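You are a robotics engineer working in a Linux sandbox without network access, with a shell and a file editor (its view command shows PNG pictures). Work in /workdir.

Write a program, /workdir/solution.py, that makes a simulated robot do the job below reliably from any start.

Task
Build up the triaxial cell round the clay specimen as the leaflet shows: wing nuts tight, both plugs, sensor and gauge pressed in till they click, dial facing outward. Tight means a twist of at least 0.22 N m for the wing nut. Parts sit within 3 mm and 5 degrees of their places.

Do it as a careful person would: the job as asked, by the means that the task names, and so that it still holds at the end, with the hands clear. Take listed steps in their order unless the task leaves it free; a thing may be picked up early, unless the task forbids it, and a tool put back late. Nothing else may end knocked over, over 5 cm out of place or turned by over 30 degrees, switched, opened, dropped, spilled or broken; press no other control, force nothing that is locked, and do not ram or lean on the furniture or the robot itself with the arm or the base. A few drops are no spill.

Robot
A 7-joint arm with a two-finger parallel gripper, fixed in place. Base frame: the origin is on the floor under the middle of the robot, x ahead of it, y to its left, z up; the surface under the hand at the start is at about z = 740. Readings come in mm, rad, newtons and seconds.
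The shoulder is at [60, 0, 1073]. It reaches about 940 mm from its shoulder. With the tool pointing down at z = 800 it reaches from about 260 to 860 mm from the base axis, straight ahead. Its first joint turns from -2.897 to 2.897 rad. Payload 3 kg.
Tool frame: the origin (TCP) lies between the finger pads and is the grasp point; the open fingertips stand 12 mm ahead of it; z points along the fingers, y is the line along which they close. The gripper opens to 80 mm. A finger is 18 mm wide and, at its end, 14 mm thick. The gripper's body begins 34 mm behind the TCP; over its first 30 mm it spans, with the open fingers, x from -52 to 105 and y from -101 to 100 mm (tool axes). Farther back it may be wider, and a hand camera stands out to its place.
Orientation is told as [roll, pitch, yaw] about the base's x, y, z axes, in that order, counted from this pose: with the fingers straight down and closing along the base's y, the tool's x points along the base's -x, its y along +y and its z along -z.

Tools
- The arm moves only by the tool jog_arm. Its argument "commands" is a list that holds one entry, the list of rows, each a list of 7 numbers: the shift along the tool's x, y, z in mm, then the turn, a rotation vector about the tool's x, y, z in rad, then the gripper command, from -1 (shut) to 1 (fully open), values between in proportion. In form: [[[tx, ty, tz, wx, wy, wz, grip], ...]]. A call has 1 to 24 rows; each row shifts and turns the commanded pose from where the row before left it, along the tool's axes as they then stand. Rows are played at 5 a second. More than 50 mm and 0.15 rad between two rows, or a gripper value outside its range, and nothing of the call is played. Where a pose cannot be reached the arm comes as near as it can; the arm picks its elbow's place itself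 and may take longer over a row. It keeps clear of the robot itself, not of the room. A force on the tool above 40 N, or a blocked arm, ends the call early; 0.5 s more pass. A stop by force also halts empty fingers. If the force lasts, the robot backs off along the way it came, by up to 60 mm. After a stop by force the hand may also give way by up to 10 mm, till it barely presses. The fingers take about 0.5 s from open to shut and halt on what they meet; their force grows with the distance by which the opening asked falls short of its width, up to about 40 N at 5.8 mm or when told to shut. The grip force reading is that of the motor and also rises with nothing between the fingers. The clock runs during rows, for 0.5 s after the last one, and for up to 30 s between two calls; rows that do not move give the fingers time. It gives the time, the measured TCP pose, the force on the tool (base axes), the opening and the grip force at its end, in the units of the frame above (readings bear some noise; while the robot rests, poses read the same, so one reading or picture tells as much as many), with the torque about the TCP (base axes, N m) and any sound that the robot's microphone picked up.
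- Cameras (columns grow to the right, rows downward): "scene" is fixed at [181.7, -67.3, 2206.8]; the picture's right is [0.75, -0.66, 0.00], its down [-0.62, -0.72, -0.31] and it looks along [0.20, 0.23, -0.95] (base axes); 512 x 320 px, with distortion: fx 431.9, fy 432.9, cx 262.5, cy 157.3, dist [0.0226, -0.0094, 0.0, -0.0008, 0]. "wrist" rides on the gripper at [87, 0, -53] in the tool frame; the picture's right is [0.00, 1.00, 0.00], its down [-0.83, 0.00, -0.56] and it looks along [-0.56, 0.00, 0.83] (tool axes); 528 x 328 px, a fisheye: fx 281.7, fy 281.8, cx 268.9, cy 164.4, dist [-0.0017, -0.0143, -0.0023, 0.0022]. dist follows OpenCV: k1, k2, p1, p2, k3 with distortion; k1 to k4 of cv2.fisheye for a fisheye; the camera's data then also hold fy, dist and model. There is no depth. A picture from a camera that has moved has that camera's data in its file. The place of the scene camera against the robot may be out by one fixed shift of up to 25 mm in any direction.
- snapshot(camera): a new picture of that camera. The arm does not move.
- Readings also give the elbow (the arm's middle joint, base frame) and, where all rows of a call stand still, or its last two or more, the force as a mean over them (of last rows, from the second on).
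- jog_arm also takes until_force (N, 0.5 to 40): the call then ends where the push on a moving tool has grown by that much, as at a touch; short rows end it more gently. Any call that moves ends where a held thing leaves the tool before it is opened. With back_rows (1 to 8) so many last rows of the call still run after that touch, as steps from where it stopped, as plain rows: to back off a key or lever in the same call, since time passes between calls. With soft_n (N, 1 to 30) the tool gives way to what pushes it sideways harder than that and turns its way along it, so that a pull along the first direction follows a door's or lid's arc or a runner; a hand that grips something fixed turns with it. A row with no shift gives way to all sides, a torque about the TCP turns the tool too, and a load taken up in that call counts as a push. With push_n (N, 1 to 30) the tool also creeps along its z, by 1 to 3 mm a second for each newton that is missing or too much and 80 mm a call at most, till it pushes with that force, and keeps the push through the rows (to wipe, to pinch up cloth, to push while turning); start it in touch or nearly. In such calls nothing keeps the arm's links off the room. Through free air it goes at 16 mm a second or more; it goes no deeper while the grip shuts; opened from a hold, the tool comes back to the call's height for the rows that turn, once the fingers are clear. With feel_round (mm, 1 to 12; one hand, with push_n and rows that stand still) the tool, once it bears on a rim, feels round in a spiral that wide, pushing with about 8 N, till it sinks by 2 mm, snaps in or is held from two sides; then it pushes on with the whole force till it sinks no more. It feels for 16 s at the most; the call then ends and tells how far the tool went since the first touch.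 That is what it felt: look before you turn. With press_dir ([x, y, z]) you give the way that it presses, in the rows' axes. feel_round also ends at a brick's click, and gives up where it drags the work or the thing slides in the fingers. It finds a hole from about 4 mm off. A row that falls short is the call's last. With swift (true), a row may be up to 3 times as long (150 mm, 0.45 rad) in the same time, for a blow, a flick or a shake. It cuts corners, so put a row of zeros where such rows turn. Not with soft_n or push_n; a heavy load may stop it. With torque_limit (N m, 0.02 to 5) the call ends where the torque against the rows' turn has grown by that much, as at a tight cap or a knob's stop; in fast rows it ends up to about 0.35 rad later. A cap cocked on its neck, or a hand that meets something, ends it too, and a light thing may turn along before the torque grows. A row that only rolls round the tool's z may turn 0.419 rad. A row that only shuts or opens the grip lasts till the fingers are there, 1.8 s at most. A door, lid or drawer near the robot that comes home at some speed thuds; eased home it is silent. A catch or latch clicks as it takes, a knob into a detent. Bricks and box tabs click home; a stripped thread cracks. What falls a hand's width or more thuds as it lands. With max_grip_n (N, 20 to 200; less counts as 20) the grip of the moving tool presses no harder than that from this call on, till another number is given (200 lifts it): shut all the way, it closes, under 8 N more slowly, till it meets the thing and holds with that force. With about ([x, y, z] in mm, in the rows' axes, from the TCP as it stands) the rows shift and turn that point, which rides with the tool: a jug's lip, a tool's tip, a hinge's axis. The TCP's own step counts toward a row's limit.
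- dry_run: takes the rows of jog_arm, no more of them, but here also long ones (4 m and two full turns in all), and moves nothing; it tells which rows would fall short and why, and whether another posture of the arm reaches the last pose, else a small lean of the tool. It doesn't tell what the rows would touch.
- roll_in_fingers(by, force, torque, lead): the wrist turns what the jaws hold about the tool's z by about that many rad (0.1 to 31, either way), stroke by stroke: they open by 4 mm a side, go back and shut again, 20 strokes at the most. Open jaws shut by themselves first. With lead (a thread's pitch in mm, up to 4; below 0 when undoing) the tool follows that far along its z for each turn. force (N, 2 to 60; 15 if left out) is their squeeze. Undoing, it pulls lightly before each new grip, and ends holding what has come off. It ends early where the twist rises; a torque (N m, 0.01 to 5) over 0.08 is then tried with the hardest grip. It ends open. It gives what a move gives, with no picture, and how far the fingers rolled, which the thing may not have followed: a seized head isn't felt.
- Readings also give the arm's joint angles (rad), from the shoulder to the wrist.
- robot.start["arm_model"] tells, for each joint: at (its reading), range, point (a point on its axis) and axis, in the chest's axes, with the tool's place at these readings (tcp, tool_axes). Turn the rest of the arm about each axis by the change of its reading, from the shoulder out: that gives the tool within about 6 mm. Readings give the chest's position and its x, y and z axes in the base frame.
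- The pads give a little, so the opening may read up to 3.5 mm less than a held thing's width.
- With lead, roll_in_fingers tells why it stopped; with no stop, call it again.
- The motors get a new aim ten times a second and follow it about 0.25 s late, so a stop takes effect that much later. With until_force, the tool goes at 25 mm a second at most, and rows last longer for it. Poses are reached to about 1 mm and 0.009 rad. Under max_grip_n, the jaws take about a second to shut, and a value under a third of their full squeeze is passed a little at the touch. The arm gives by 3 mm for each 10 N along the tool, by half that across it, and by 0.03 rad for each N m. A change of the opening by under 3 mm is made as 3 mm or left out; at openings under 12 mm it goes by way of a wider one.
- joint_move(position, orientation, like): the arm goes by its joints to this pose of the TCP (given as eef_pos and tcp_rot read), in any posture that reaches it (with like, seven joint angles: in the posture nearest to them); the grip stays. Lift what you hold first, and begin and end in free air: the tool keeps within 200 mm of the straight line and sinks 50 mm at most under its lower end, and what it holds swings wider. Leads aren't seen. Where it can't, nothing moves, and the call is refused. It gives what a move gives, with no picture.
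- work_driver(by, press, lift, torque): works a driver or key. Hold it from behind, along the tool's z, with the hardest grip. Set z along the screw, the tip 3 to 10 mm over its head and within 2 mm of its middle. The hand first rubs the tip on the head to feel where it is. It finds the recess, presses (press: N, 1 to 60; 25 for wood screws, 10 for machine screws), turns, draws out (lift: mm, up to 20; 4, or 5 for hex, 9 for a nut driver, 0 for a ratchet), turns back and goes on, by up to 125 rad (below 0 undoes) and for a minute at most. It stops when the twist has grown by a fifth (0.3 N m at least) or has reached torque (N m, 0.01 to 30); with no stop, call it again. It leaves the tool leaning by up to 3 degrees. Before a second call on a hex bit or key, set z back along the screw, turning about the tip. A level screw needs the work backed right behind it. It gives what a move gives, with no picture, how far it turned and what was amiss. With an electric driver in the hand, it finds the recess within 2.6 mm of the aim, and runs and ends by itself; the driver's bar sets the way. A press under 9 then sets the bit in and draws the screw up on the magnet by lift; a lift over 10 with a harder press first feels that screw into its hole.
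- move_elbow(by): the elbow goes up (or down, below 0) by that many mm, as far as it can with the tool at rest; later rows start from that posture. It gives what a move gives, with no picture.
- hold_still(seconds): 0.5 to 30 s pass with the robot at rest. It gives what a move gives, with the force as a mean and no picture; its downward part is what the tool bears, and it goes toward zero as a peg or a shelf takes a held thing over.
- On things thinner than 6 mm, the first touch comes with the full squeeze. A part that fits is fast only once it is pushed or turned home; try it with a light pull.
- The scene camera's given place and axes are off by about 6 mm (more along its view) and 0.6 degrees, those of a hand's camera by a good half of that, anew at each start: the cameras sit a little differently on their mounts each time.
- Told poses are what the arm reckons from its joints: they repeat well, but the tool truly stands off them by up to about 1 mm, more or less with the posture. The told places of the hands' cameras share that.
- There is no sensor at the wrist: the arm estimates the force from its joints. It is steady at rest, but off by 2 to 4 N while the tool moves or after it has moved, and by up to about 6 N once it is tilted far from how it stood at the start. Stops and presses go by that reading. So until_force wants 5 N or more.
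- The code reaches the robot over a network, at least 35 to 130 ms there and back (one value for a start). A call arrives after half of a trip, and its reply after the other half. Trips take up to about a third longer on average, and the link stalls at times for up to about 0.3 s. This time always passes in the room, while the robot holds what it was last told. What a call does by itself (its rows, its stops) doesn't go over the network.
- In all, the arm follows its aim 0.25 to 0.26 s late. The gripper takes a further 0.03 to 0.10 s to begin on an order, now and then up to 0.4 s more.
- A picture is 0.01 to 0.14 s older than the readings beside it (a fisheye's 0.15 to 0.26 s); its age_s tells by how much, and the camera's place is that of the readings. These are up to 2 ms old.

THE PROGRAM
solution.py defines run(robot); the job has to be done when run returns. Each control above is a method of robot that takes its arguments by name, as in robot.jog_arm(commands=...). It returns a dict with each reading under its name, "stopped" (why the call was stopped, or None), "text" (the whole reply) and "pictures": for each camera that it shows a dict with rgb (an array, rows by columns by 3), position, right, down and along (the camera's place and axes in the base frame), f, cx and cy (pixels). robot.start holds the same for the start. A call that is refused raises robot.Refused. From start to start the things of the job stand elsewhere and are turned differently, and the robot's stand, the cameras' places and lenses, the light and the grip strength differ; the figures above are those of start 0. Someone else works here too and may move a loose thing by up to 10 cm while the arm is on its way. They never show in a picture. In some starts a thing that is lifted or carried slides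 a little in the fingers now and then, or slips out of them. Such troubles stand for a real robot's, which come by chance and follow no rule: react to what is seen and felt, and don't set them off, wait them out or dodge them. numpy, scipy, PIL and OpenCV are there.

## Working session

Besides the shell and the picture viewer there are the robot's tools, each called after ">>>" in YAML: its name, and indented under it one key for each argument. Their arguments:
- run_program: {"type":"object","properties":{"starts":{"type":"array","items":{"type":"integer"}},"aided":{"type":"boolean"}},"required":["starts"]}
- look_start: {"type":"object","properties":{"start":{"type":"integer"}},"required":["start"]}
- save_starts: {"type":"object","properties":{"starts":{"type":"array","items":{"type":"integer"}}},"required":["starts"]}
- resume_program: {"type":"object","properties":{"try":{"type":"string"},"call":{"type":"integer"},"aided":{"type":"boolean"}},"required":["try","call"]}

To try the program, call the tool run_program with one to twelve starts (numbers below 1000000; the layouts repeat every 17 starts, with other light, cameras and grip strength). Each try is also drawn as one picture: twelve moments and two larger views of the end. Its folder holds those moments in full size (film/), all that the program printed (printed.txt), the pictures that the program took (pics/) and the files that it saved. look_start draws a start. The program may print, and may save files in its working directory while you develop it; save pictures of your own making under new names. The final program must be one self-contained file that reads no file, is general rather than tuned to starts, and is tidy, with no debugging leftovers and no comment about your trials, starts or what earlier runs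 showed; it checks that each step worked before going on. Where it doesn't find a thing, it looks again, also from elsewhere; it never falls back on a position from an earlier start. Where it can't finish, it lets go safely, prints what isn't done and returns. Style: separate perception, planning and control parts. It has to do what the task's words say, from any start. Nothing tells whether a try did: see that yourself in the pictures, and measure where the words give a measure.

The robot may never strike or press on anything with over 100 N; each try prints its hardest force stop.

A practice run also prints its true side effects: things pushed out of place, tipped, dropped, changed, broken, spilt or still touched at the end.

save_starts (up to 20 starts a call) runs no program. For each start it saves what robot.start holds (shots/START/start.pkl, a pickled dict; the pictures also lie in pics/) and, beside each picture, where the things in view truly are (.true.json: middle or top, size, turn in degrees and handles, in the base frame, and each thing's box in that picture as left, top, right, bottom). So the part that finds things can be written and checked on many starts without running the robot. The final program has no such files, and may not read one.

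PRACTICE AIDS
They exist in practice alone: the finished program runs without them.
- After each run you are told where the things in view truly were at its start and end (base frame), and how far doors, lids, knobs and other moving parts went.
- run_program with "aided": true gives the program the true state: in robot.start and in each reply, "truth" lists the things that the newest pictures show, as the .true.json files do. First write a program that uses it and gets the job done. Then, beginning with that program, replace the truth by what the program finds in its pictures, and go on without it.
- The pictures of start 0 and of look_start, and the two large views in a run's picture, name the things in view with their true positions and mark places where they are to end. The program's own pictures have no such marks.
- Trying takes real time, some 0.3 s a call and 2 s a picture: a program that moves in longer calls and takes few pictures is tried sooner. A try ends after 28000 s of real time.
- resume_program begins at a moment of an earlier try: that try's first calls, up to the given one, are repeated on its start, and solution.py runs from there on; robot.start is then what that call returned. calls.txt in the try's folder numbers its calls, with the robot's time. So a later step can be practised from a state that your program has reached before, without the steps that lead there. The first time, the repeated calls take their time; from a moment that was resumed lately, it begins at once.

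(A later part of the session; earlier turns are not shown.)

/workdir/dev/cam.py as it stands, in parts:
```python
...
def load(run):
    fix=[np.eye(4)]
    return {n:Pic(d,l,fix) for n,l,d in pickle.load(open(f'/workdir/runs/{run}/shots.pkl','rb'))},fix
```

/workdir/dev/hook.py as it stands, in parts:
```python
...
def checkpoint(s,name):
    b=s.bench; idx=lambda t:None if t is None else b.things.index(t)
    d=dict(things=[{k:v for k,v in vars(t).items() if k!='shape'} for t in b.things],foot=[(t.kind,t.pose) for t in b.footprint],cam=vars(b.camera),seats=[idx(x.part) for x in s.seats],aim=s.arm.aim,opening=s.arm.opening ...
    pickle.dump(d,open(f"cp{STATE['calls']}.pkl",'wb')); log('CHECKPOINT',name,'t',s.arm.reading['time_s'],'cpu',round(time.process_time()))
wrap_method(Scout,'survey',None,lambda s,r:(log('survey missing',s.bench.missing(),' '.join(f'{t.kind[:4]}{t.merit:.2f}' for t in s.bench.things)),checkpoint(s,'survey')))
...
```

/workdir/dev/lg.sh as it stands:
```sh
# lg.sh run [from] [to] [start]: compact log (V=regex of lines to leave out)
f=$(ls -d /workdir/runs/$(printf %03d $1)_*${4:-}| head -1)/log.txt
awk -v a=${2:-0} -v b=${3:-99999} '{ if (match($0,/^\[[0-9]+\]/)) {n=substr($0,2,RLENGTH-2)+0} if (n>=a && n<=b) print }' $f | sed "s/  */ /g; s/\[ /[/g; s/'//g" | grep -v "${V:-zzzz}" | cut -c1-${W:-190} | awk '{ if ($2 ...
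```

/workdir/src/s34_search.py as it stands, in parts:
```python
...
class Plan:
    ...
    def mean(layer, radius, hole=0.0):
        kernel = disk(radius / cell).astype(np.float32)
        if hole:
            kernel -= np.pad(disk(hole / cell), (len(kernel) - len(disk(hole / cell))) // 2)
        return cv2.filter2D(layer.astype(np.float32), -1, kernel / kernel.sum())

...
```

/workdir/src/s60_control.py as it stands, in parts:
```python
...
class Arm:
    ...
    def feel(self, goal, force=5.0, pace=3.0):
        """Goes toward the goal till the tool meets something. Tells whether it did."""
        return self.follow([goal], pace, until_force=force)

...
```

```bash
cd /workdir && grep -h "CHECKPOINT\|sits" runs/036_start63/log.txt | sed 's/CHECKPOINT //; s/cpu.*//' | tr '\n' ' '; echo; V="confirm\|in hand\|L \|hold\|PICK\|picked" N=64 W=125 bash dev/lg.sh 36 1050 1900 63 | sed 's/F \[[^]]*\]//; s/roll by=//; s/torque=//; s/strokes: /s/' 
```

```text
[123] survey t 136.8  [189] sealing ring t 288.9  [217] sits [-0.5  0.9] [217] lower disc t 333.3  [245] sits [ 0.3 -0.2] [245] specimen t 376.4  [273] sits [ 0.3 -0.6] [273] upper disc t 417.5  [303] sits [ 1.6 -0.4] [334] sits [ 1.  -0.5] [334] loading cap t 501.8  [367] ball t 555.3  [397] cell wall t 608.5  [424] cell head t 657.8  [487] wing nut 1 t 912.8  [638] wing nut 2 t 1385.3  [733] wing nut 3 t 1709.0  [937] wing nut 4 t 2245.9  [1505] level t 3489.1  [1945] tight t 4793.6  [2060] vent plug t 4985.6  [2347] loading ram t 5414.9  [2549] red plug t 5746.3  [2606] gauge t 5849.5  [2685] sensor t 5972.5  

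[1067] play 2.0
[1081] 5.534468239482608 0.12 [598.3 -73.9 940.9]  M -0.09 yaw -1.616 w 29.0 [5.533, strokes
[1083] TURNED 5.5 0.12 False foot 185.1
[1102] play 3.5
[1117] 13.075906032852751 0.12 [495.2 -182.5 941.9]  M -0.03 yaw -0.181 w 29.0 [13.073, str
[1119] TURNED 13.1 0.12 False foot 185.6
[1137] play 3.0
[1150] 10.568173950484578 0.12 [494.8 -182.5 942.5]  M 0.02 yaw -1.772 w 29.0 [10.577, strok
[1152] TURNED 10.6 0.12 False foot 185.9
[1171] play 2.9
[1186] 10.064818156472478 0.12 [493.6 -182.5 942.4]  M 0.01 yaw 0.277 w 29.0 [10.071, stroke
[1188] TURNED 10.1 0.12 False foot 186.5
[1213] play 2.6
[1228] 8.566874992682532 0.12 [494.4 -182.7 942.9]  M -0.02 yaw 0.735 w 29.0 [8.57, strokes:
[1230] TURNED 8.6 0.12 False foot 186.4
[1248] play 2.4
[1263] 7.540353604696648 0.12 [492.1 -76.4 942.3]  M -0.01 yaw -1.567 w 29.0 [7.54, strokes
[1265] TURNED 7.5 0.12 False foot 185.9
[1284] play 2.2
[1298] 6.536550423891282 0.12 [492.2 -76.5 941.7]  M -0.13 yaw 0.921 w 29.7 [6.528, strokes:
[1300] TURNED 6.5 0.12 False foot 185.5
[1317] play 2.0
[1331] 5.535876184326877 0.12 [492.3 -76.4 941.8]  M -0.06 yaw 1.115 w 29.0 [5.533, strokes:
[1333] TURNED 5.5 0.12 False foot 186.0
[1351] play 2.0
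[1365] 5.535101588135551 0.12 [492.2 -76.2 941.8]  M -0.12 yaw -1.688 w 29.0 [5.533, stroke
[1367] TURNED 5.5 0.12 False foot 185.6
[1387] play 3.0
[1401] 10.55656560453209 0.12 [600.6 -179.8 943.2]  M -0.15 yaw 0.855 w 29.0 [10.559, strok
[1403] TURNED 10.6 0.12 False foot 186.6
[1421] play 2.7
[1435] 9.052546780988813 0.12 [600.5 -180.2 941.7]  M -0.11 yaw 0.832 w 29.7 [9.058, stroke
[1437] TURNED 9.1 0.12 False foot 185.6
[1454] play 2.7
[1467] 9.056004619996544 0.12 [600. -180.2 940.9]  M -0.05 yaw 0.644 w 28.8 [9.058, strokes
[1469] TURNED 9.1 0.12 False foot 184.8
[1488] play 2.6
[1503] 8.565194317360803 0.12 [600.2 -180.8 941.8]  M -0.17 yaw -2.209 w 29.0 [8.552, strok
[1505] TURNED 8.6 0.12 False foot 185.9
[1505] CHECKPOINT level t 3489.1 cpu 487
[1526] 17 0.35 [597.7 -74. 938.5]  M -0.12 yaw -0.164 w 29.0 [17.0, s7]
[1528] TURNED 17 0.35 False foot 182.8
[1546] 17 0.35 [598.3 -73.8 936.7]  M -0.1 yaw -1.89 w 29.0 [17.0, s6]
[1548] TURNED 17 0.35 False foot 180.6
[1569] 17 0.35 [598.6 -73.2 937.3]  M -0.18 yaw 1.094 w 49.1 [3.543, s4, TORQUE]
[1571] TURNED 17 0.35 True foot 180.8
[1591] 17 0.35 [493.9 -181.9 942.7]  M -0.11 yaw 2.403 w 48.8 [3.77, s5, stopped: i
[1593] TURNED 17 0.35 False foot 186.2
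[1612] 17 0.35 [494.3 -182.2 942.5]  M 0.03 yaw 1.135 w 29.0 [1.85, s4, TORQUE]
[1614] TURNED 17 0.35 True foot 186.4
[1632] 17 0.35 [492. -76.3 940.9]  M -0.15 yaw -0.129 w 48.8 [3.211, s4, stopped: i
[1634] TURNED 17 0.35 False foot 185.1
[1654] 17 0.35 [491.8 -76.2 941.6]  M -0.06 yaw 2.801 w 49.1 [3.421, s4, TORQUE]
[1656] TURNED 17 0.35 True foot 185.7
[1674] 17 0.35 [599.3 -180.5 940.1]  M -0.1 yaw -0.731 w 29.0 [17.0, s7]
[1676] TURNED 17 0.35 False foot 183.3
[1701] 17 0.35 [600.2 -180.4 938.1]  M -0.03 yaw -2.437 w 29.0 [17.0, s6]
[1703] TURNED 17 0.35 False foot 182.1
[1723] 17 0.35 [600.6 -179.8 938.1]  M 0.01 yaw -1.351 w 29.3 [2.705, s3, TORQUE]
[1725] TURNED 17 0.35 True foot 182.0
[1745] 17 0.35 [600.8 -71.7 937.1]  M -0.06 yaw 0.304 w 29.7 [0.367, s2, TORQUE]
[1747] TURNED 17 0.35 True foot 180.8
[1767] 17 0.35 [495.4 -182.3 940.9]  M -0.09 yaw 0.445 w 29.0 [17.0, s7]
```

```bash
cd /workdir && V="confirm\|in hand\|L \|hold\|PICK\|picked\|TURNED" N=12 W=125 bash dev/lg.sh 36 1760 1945 63 | sed 's/F \[[^]]*\]//; s/roll by=//; s/torque=//; s/strokes: /s/'; cat > dev/tr.py <<'E'
import pickle,glob,sys,numpy as np,math
# tr.py run: history of the base and of the stack against the base's axis
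last=None
for f in sorted(glob.glob(f'/workdir/runs/{sys.argv[1]}/look*.pkl')):
    T=pickle.load(open(f,'rb'))['truth']; g=lambda n:[t for t in T if t['name']==n]
    if not g('cell base'): continue
    b=g('cell base')[0]; y=math.radians(b['yaw']); c=np.array(b['centre'][:2])+26*np.array([-math.sin(y),math.cos(y)])
    o={n[:4]:tuple(np.round(np.array(t['centre'][:2])-c).astype(int).tolist()) for n in('clay specimen','brass loading cap') for t in g(n) if t['centre'][2]>800}
    h=g('blue cell head'); s=(tuple(np.round(c).tolist()),b['yaw'],o,h and h[0]['centre'][2]>900 and (h[0]['centre'][2],h[0]['tilt']))
    key=np.r_[c,b['yaw'],o.get('clay',(0,0)),o.get('bras',(0,0)),s[3] or (929,0)]
    if len(o)==2 or 'all' in sys.argv:
        if last is None or np.abs(key-last).max()>1.4: print(int(f[-8:-4]),*s); last=key
E
python3 dev/tr.py 036_start63; echo; python3 dev/tr.py 036_start55 all | head -20
```

```text
[1767] 17 0.35 [495.4 -182.3 940.9]  M -0.09 yaw 0.445 w 29.0 [17.0, s7]
[1788] 17 0.35 [495.5 -182.5 939.2]  M -0.04 yaw -1.237 w 29.0 [17.0, s7]
[1810] 17 0.35 [494.9 -182. 938. ]  M 0.02 yaw 0.759 w 49.1 [4.241, s4, TORQUE]
[1833] 17 0.35 [492.1 -75.7 941.5]  M 0.0 yaw 1.318 w 49.3 [5.096, s4, TORQUE]
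[1855] 17 0.35 [600.7 -179.8 938.4]  M -0.09 yaw 1.306 w 29.3 [1.065, s2, TORQUE]
[1878] 17 0.35 [601.5 -71. 938.1]  M -0.03 yaw 0.408 w 29.3 [0.367, s2, TORQUE]
[1900] 17 0.35 [495.8 -181.7 937.8]  M -0.08 yaw -1.756 w 29.7 [1.78, s3, TORQUE]
[1922] 17 0.35 [492.5 -75.8 941.2]  M -0.11 yaw -0.054 w 28.8 [1.85, s4, TORQUE]
[1943] 17 0.35 [601.1 -178.9 938.2]  M -0.07 yaw 0.799 w 29.0 [0.96, s2, TORQUE]
[1945] CHECKPOINT tight t 4793.6 cpu 510
292 (545.0, -127.0) 2.0 {'clay': (0, 0), 'bras': (-1, 1)} False
303 (545.0, -127.0) 2.0 {'clay': (0, 0), 'bras': (2, 0)} False
323 (545.0, -127.0) 2.0 {'clay': (0, 0), 'bras': (0, 1)} False
416 (545.0, -127.0) 2.0 {'clay': (0, 0), 'bras': (1, 0)} (963.0, 0)
419 (545.0, -127.0) 2.0 {'clay': (0, 0), 'bras': (1, 0)} (957.0, 0)
429 (545.0, -127.0) 2.0 {'clay': (0, 0), 'bras': (1, 0)} (929.0, 0)
949 (547.0, -127.0) 1.0 {'clay': (-1, -1), 'bras': (0, -2)} (929.0, 0)
1408 (547.0, -127.0) 1.0 {'clay': (0, -2), 'bras': (0, -4)} (929.0, 0)
1681 (547.0, -127.0) 1.0 {'clay': (0, -3), 'bras': (1, -6)} (930.0, 1)
1929 (546.0, -126.0) 2.0 {'clay': (1, -5), 'bras': (3, -8)} (929.0, 0)
2195 (546.0, -126.0) 2.0 {'clay': (2, -5), 'bras': (3, -10)} (929.0, 0)

4 (449.0, 350.0) 104.0 {} False
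379 (449.0, 350.0) 104.0 {'clay': (0, 1), 'bras': (-1, 1)} (964.0, 0)
382 (449.0, 350.0) 104.0 {'clay': (0, 1), 'bras': (-1, 1)} (958.0, 0)
392 (449.0, 350.0) 104.0 {'clay': (0, 1), 'bras': (-1, 1)} (929.0, 0)
735 (448.0, 349.0) 104.0 {'clay': (1, 0), 'bras': (1, 1)} (929.0, 0)
1300 (458.0, 357.0) 102.0 {'clay': (1, 1), 'bras': (1, 1)} (929.0, 0)
```

```bash
cd /workdir && cat > dev/tr2.py <<'E'
import pickle,glob,sys,numpy as np,math
t={int(l.split()[0]):l.split()[1] for l in open(f'/workdir/runs/{sys.argv[1]}/calls.txt') if l[0].isdigit()}
last=None
for f in sorted(glob.glob(f'/workdir/runs/{sys.argv[1]}/look*.pkl')):
    T=pickle.load(open(f,'rb'))['truth']
    o=[(x['name'][-4:],*map(int,x['centre']),x['tilt'],int(x['yaw'])) for x in T if x['name'] in('cell base','clay specimen','brass loading cap','porous disc') and x['centre'][2]>790]
    c=int(f[-8:-4])
    if len(o)>=3 and c>400 and (last is None or c-last>int(sys.argv[2])): print(c,t.get(c),*o); last=c
E
python3 dev/tr2.py 036_start63 170 | tr -d "'," ; V="in hand" N=22 W=150 bash dev/lg.sh 36 760 830 63
```

```text
402 623.9 (base 546 -153 837 0 2) (disc 545 -126 793 0 144) (imen 545 -127 835 0 108) (disc 546 -128 876 0 -125) ( cap 546 -127 890 0 13)
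575 1166.6 (base 546 -153 837 0 2) (disc 545 -126 793 0 144) (imen 545 -127 835 0 108) (disc 546 -128 876 0 -125) ( cap 546 -127 890 0 13)
746 1724.1 (base 546 -153 837 0 1) (disc 545 -126 793 0 144) (imen 545 -127 835 0 108) (disc 546 -128 876 0 -125) ( cap 546 -128 890 0 13)
918 2093.6 (base 546 -153 837 0 1) (disc 545 -126 793 0 144) (imen 545 -127 835 0 108) (disc 546 -128 876 0 -125) ( cap 546 -128 890 0 13)
1093 2559.0 (base 547 -153 837 0 1) (disc 547 -127 793 0 144) (imen 547 -128 835 0 108) (disc 547 -129 876 0 -126) ( cap 547 -129 890 0 12)
1271 2982.3 (base 547 -153 837 0 1) (disc 547 -127 793 0 144) (imen 546 -129 835 0 108) (disc 547 -130 876 0 -126) ( cap 547 -130 890 0 12)
1442 3344.4 (base 547 -153 837 0 1) (disc 547 -127 793 0 144) (imen 547 -129 835 0 107) (disc 547 -131 876 0 -126) ( cap 548 -131 890 0 12)
1619 3863.2 (base 547 -153 837 0 1) (disc 547 -128 793 0 144) (imen 547 -130 835 0 107) (disc 547 -132 876 0 -126) ( cap 547 -132 890 0 12)
1796 4442.9 (base 547 -153 837 0 2) (disc 547 -127 793 0 144) (imen 547 -130 835 0 108) (disc 548 -132 876 0 -125) ( cap 548 -133 890 0 13)
1976 4847.5 (base 547 -152 837 0 2) (disc 547 -127 793 0 144) (imen 548 -131 835 0 108) (disc 548 -133 876 0 -125) ( cap 549 -134 890 0 13)
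2155 5131.4 (base 547 -152 837 0 2) (disc 547 -127 793 0 144) (imen 548 -131 835 0 108) (disc 548 -134 876 0 -126) ( cap 549 -135 890 0 13)
2352 5426.4 (base 547 -152 837 0 2) (disc 547 -128 793 0 144) (imen 548 -132 835 0 108) (disc 549 -134 876 0 -126) ( cap 549 -136 890 0 13)
2524 5701.5 (base 547 -152 837 0 2) (disc 547 -128 793 0 144) (imen 548 -132 835 0 108) (disc 549 -134 876 0 -126) ( cap 549 -136 890 0 13)

[763] confirm nut True 0.14 moved [-18.8 9. -0. ] 3.142 TB [-1.7 -2.3 -1.5] t119 y135
[763] picked False 80.1
[763] PICK nut [290.7 -387.7 749.5] cost 28 tilt 50 27 -> set None w 45.6 False 56.6
[768] confirm nut True 0.12 moved [-8.9 -7. 0. ] 3.142 TB [7.7 4.4 -1.5] t119 y135
[768] picked False 80.1
[768] PICK nut [281.3 -394.4 749.5] cost 27 tilt 50 27 -> set None w 45.6 False 56.6
[773] confirm nut True 0.09 moved [6. -3.9 -0. ] 3.142 TB [4.3 6.7 -1.5] t119 y135
[773] picked False 80.1
[773] PICK nut [284.7 -396.7 749.5] cost 27 tilt 30 47 -> set None w 45.6 False 56.6
[777] join [300.5 -415.1 1240. ] F [0.5, 1.0, -1.7] w 80.1 []
[777] TROUBLE pick there is no way there
[778] LOOK ROUND [280. -407.6 749.5]
[791] confirm rack True 0.67 moved [0.6 0.6 0. ] 0.001 
[791] confirm gauge True 0.44 moved [-0.2 0.4 -0. ] 0.005 TB [1. 1.1 0. ] t90 y55
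[791] confirm nut True 0.1 moved [0.3 7.5 -0. ] 3.142 TB [0.8 1.2 -1.5] t119 y135
[791] PICK nut [288.2 -391.2 749.5] cost 28 tilt 50 27 -> set None w 45.6 False 56.6
[796] confirm nut True 0.09 moved [-0.6 0.9 0. ] 0.071 TB [0.8 0.9 -1.5] t119 y135
[799] confirm nut True 0.15 moved [0.2 -0. -0. ] 0.003 TB [0.6 0.9 -1.5] t119 y135 | L0.7 [-1.0.3]
[805] picked True 44.7 | L35.4 [-0.3-0.3]
[814] TROUBLE place the nut does not come to rest at its height
[814] PUT BACK | L-1.3 [-0.60.2]
```

```bash
cd /workdir && cat > dev/tr3.py <<'E'
import pickle,glob,sys,numpy as np,math
# stack against the base, in the base's axes, by time
for run in sys.argv[1:]:
  for R in sorted(glob.glob(f'/workdir/runs/{run}*/calls.txt')):
    R=R[:-10]; t={int(l.split()[0]):float(l.split()[1]) for l in open(R+'/calls.txt') if l[0].isdigit()}; rows=[]
    for f in sorted(glob.glob(R+'/look*.pkl')):
        T=pickle.load(open(f,'rb'))['truth']; g=lambda n,z:[x for x in T if x['name']==n and abs(x['centre'][2]-z)<1.5]
        b,s,c=g('cell base',837),g('clay specimen',835),g('brass loading cap',890)
        if b and c and s:
            y=math.radians(b[0]['yaw']); M=np.array([[math.cos(y),math.sin(y)],[-math.sin(y),math.cos(y)]])
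            o=[M@(np.array(x[0]['centre'][:2])-b[0]['centre'][:2])-(0,26) for x in(s,c)]
            rows.append((t.get(int(f[-8:-4]),0),*o[0],*o[1]))
    rows=np.array(rows)
    if len(rows): print(R[-11:],*['%d:(%.1f %.1f|%.1f %.1f)'%tuple(ch.mean(0)) for ch in np.array_split(rows,min(6,len(rows)))])
E
python3 dev/tr3.py 036 033 032
```

```text
036_start51 535:(0.0 0.9|-0.7 0.2) 886:(-0.4 1.4|-1.7 0.5) 1162:(-0.7 1.7|-2.4 0.8) 1318:(-0.7 1.7|-2.4 0.8) 1470:(-0.7 1.7|-2.4 0.8) 1618:(-0.7 1.7|-2.4 0.8)
036_start55 597:(1.2 -0.5|1.4 0.4) 1060:(0.8 -0.4|1.4 0.4) 1634:(0.0 -1.2|0.6 -0.7) 2118:(-0.0 -1.3|0.2 -0.3) 2442:(-0.0 -1.3|0.1 -0.8) 2792:(0.0 -1.3|0.0 -1.3)
036_start59 545:(0.0 0.9|0.3 0.6) 720:(0.0 0.9|0.0 0.9) 1022:(-0.5 0.3|0.5 0.3) 1297:(-0.3 0.6|0.7 1.0) 1587:(0.0 0.9|0.0 0.9) 1744:(0.0 0.9|0.0 0.9)
036_start63 954:(-0.2 0.0|0.9 -0.2) 2056:(-0.5 -0.3|0.4 -1.4) 2970:(-0.2 -1.8|0.5 -3.0) 4027:(0.5 -3.1|1.3 -5.5) 4984:(1.6 -4.9|2.5 -8.6) 5631:(1.7 -6.0|2.6 -10.1)
033_start64 556:(-1.0 0.3|0.8 1.0) 860:(-0.5 0.9|0.2 1.6) 1199:(0.3 0.9|1.0 1.6) 1324:(0.9 0.9|1.6 1.6) 1378:(0.9 0.9|1.6 1.6) 1537:(0.5 1.0|1.4 1.9)
032_start64 349:(-1.2 0.1|0.9 0.9) 405:(-1.2 0.1|0.9 0.9) 473:(-1.2 0.1|0.9 0.9) 536:(-1.2 0.1|0.9 0.9) 742:(-0.7 0.6|0.5 1.3) 893:(-0.5 0.9|0.2 1.6)
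```

```bash
cd /workdir && V="in hand\|hold\|PICK\|picked" N=24 W=150 bash dev/lg.sh 36 385 497 51 | sed 's/F \[[^]]*\]//; s/roll by=//; s/torque=//; s/strokes: /s/'; python3 dev/tr.py 036_start51 all | head; grep -h "confirm\|TROUBLE\|roll" runs/036_start55/log.txt | tail -7 | cut -c1-150
```

```text
[388] confirm nut True 0.22 moved [-0.5 -0.1 -0. ] 0.023 TB [0.7 0.1 -0.5] t90 y4
[391] confirm nut True 0.33 moved [0.1 -0.1 -0. ] 0.01 TB [0.8 0.2 -0.5] t90 y4 | L0.5 [-0.6-0.8] | L-0.5 [0.0.2]
[415] confirm nut True 0.24 moved [-0.1 3.7 0. ] 0.039 TB [0.1 0.3 0.1] t0 y179
[418] confirm nut True 0.46 moved [-0.2 0. 0. ] 0.009 TB [0.3 0.3 0.1] t0 y179 | L-0.3 [0.10.4]
[429] confirm head True 0.36 moved [-0.7 -0.2 -0. ] 0.002 TB [-0.1 0.9 -0. ] t0 y-48
[433] confirm head True 0.73 moved [0.2 0.1 -0. ] 0.0 TB [-0.2 0.8 -0. ] t0 y-48 | L2.9 [0.-0.2] | L1.0 [-1.-1.4] | L1.0 [0.80.7]
[444] 20.0 0.12 [617.8 421.2 947.4]  M 0.08 yaw -1.19 w 72.8 [12.915, s5]
[445] 20.0 0.12 [617.9 420.9 945. ]  M 0.12 yaw -1.213 w 47.9 [15.708, s6]
[446] 13.069025438933654 0.12 [617.3 420.8 943.5]  M 0.04 yaw 1.414 w 47.9 [13.073, s6]
[447] 5.52920307031815 0.12 [617.5 421.2 943.1]  M -0.02 yaw -0.047 w 26.9 [2.304, s3, TORQUE]
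[449] CHECKPOINT wing nut 1 t 959.6 cpu 194
[454] confirm nut True 0.26 moved [-0.7 0.1 0. ] 0.028 TB [0.6 0.3 -0.5] t90 y35
[457] confirm nut True 0.38 moved [0.3 -0.2 -0. ] 0.019 TB [0.5 0.6 -0.5] t90 y35 | L0.7 [-0.3-0.2] | L-0.3 [-0.-0.2]
[480] confirm nut True 0.21 moved [-1.5 0.3 0. ] 0.008 TB [0.5 -0.3 0.1] t0 y-91
[483] confirm nut True 0.21 moved [-0. 0.1 0. ] 0.012 TB [0.5 -0.4 0.1] t0 y-91 | L0.5 [-0.10.6]
[494] confirm head False 0.01 moved [0. 0. 0.] 0.0 TB [2.8 -27.2 2. ] t2 y-26
[494] TROUBLE place the head is not where it was
[494] PUT BACK
4 (544.0, 426.0) -48.0 {} False
375 (544.0, 426.0) -48.0 {'clay': (1, 1), 'bras': (0, 1)} (965.0, 0)
378 (544.0, 426.0) -48.0 {'clay': (1, 1), 'bras': (0, 1)} (958.0, 0)
388 (544.0, 426.0) -48.0 {'clay': (1, 1), 'bras': (0, 1)} (929.0, 0)
454 (547.0, 397.0) -27.0 {'clay': (0, 2), 'bras': (-2, 2)} (931.0, 2)
[1272]    roll by=17 torque=0.35 [382.6 387.1 937.6] F [0.4, 0.7, 1.2] M 0.01 yaw 2.248 w 29.2 ['17.0', 'strokes: 7']
[1279] confirm nut True 0.13 moved [-3.4  4.4  0. ] 2.694 TB [ 4.1 -4.5  5.3] t0 y105
[1284] confirm nut True 0.13 moved [2.2 2.2 0. ] 0.022 TB [ 1.9 -6.8  5.3] t0 y105
[1288] confirm nut True 0.3 moved [ 0.1 -0.8  0. ] 0.003 TB [ 1.8 -6.   5.3] t0 y105
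[1293]    roll by=17 torque=0.35 [381.5 382.8 936.3] F [0.2, -1.5, 1.6] M -0.13 yaw -2.273 w 5.1 ['5.585', 'strokes: 3', 'stopped: the grip shut on no
[1300] confirm nut False 0.05 moved [0. 0. 0.] 0.0 TB [13.2 15.   5.7] t0 y49
[1300] TROUBLE turn_nut the nut is not where it was
```

```bash
cd /workdir
F() { sed 's/F \[[^]]*\]//; s/roll by=//; s/torque=//; s/strokes: /s/; s/confirm/cf/; s/until_force/uf/'; }; V="hold\|picked\|LOOK" N=8 W=130 bash dev/lg.sh 36 505 571 51 | F;  V="hold\|picked" N=9 W=150 bash dev/lg.sh 36 1960 1973 63 | F; V="hold\|picked\|confirm\|in hand" N=30 W=170 bash dev/lg.sh 36 2274 2690 63 | F
```

```text
 | L5.1 [-0.30.7]
[521] cf base False 0.04 moved [0. 0. 0.] 0.0 TB [9.9 -33.6 0.8] t0 y-27
[521] PICK nut [478.5 105.4 751.9] cost 26 tilt 24 24 -> set None w 19.0 False 30.0
[526] cf nut True 0.1 moved [-0.8 6.9 0. ] 0.028 TB [0.3 -0.2 0.1] t0 y-90
[526] PICK nut [477.7 112.2 751.9] cost 26 tilt 24 24 -> set None w 19.0 False 30.0
[531] cf nut True 0.12 moved [0.4 -0.1 -0. ] 0.027 TB [-0.1 -0.2 0.1] t0 y-90
[534] cf nut True 0.13 moved [-0.1 -0. -0. ] 0.018 TB [0.1 -0.2 0.1] t0 y-90 | L0.1 [-0.30.4]
[545] in hand nut TB [-0.2 0.6 -0.4] t0 y-148

[1963] in hand vent plug TB [-0. 0.2 0.9] t0 y-72
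[1963] cf head True 0.3 moved [0. 1.6 0. ] 0.004 TB [0.3 0.3 -0. ] t0 y1
[1966] in hand vent plug TB [0.3 0.1 0.2] t0 y-71
[1966] cf head True 0.55 moved [-0. 0. 0.] 0.0 TB [0.3 0.3 -0. ] t0 y1 | L3.0 [0.1-0.1]
[1969] jog_ uf=14.0 [548.9 -171.1 942.4]  w 14.5 [stopped in row 6: touch]
[1969] pressed 14.0 2.5 False
[1970] jog_ uf=24.0 [548.8 -170.9 942.1]  w 14.5 [stopped in row 8: touch]
[1970] pressed 24.0 2.2 False

[2274] join [540.7 -2.3 1239.8]  w 79.4 []
[2274] TROUBLE pick there is no way there
[2275] LOOK ROUND [325.9 -652.9 740. ]
[2288] PICK ram [326.5 -653.2 777.2] cost 14 tilt 75 75 -> slide head w 22.0 True 33.0 | L0.8 [-0.2-0.4] | L38.0 [0.30.2] | L37.9 [0.2-0.3] | L38.0 [-0.7-0. | L37.7 [0.10.6] | L37.8 [0.30. | L37.7 [0.30.3] | L37.7 [-0.3-0.4] | L4.4 [-0.4-0.4] | L3.8 [0.30. | L4.1 [-0.20.4] | L2.3 [1.10.4]
[2347] CHECKPOINT loading ram t 5414.9 cpu 538
[2347] PICK red plug [576.4 -569.9 749.5] cost 49 tilt 0 0 -> set None w 35 False 46.0 | L-0.0 [-0.2-0.1] | L-0.1 [0.40.1]
[2374] PICK red plug [570. 195. 749.5] cost 32 tilt 30 60 -> slide rack w 19.0 True 30.0
[2380] PICK red plug [570.7 190.9 749.5] cost 32 tilt 30 60 -> slide rack w 19.0 True 30.0 | L0.0 [0.5-0.2] | L13.6 [0.-0.5] | L13.5 [-0.1-0.1] | L13.8 [-0.30.1] | L13.6 [-0.3-0.2] | L13.8 [-0.10. | L13.7 [0.20.2] | L13.8 [0.1-0.4] | L13.5 [-0.2-0.2] | L13.3 [-0.0.1] | L13.7 [-0.1-0.8] | L13.8 [0.4-0.3] | L13.8 [0.30. | L13.7 [-0.80.3] | L13.9 [0.-0.2] | L13.7 [-0.2-0.2] | L13.8 [0.2-0.3] | L13.6 [-0.2-0.2] | L13.7 [-0.20.2] | L13.7 [-0.2-0.4]
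[2459] TROUBLE place the red plug does not go in
[2459] PUT BACK | L8.7 [0.90.4]
[2473] LOOK ROUND [489.8 -470.9 753. ]
[2487] PICK red plug [570.6 190.7 749.5] cost 32 tilt 50 40 -> slide rack w 19.0 True 30.0
[2492] PICK red plug [562.7 189.2 749.5] cost 32 tilt 50 40 -> slide rack w 19.0 True 30.0 | L0.6 [-0.5-0.2] | L-0.2 [0.1-0.1]
[2519] PICK red plug [490.1 -591.8 770.5] cost 14 tilt 16 16 -> press base w 19.0 True 30.0 | L0.0 [-0.20.4] | L1.0 [0.-0.1]
[2545] jog_ uf=14.0 [605.2 -242.6 796.1]  w 19.1 [stopped in row 5: touch]
[2545] pressed 14.0 0.9 False
[2546] jog_ uf=24.0 [605.3 -242.5 796.1]  w 19.1 [stopped in row 8: touch]
[2546] pressed 24.0 0.9 False
[2547] jog_ uf=34.0 [605. -242.3 794.9]  w 19.1 [heard: snap, stopped in row 9: touch]
[2547] pressed 34.0 -0.3 True
[2549] CHECKPOINT red plug t 5746.3 cpu 570
[2549] PICK gauge [284.8 -479.7 751. ] cost 31 tilt 50 40 -> slide rack w 50.0 True 61.0 | L0.3 [-0.5-0.7] | L-0.5 [-0.2-0.5]
[2576] PICK gauge [489.8 -471.1 792.3] cost 13 tilt 16 16 -> press base w 50.0 True 61.0 | L0.1 [0.21. | L1.1 [0.10.6]
[2603] jog_ uf=14.0 [549.9 -244. 821.9]  w 49.1 [stopped in row 6: touch]
[2603] pressed 14.0 1.1 False
[2604] jog_ uf=24.0 [549.7 -243.5 820.6]  w 49.1 [heard: snap, stopped in row 8: touch]
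[2604] pressed 24.0 -0.2 True
[2606] CHECKPOINT gauge t 5849.5 cpu 582
[2606] PICK sensor [429.3 -598.6 751. ] cost 16 tilt 15 75 -> press base w 22.0 True 33.0 | L0.4 [0.40.1]
```

```bash
cd /workdir; wc -l src/*; free -m
```

```text
    13 src/s00_header.py
   338 src/s10_geometry.py
   144 src/s20_parts.py
    45 src/s25_hand.py
   146 src/s30_picture.py
   236 src/s32_fit.py
   189 src/s34_search.py
   136 src/s36_bench.py
   155 src/s40_arm.py
    69 src/s42_route.py
   131 src/s50_holds.py
   227 src/s52_plan.py
   124 src/s60_control.py
   135 src/s62_scout.py
   215 src/s64_fitter.py
   163 src/s66_job.py
  2466 total
               total        used        free      shared  buff/cache   available
Mem:            3984         351        3265          13         595        3633
Swap:              0           0           0
```

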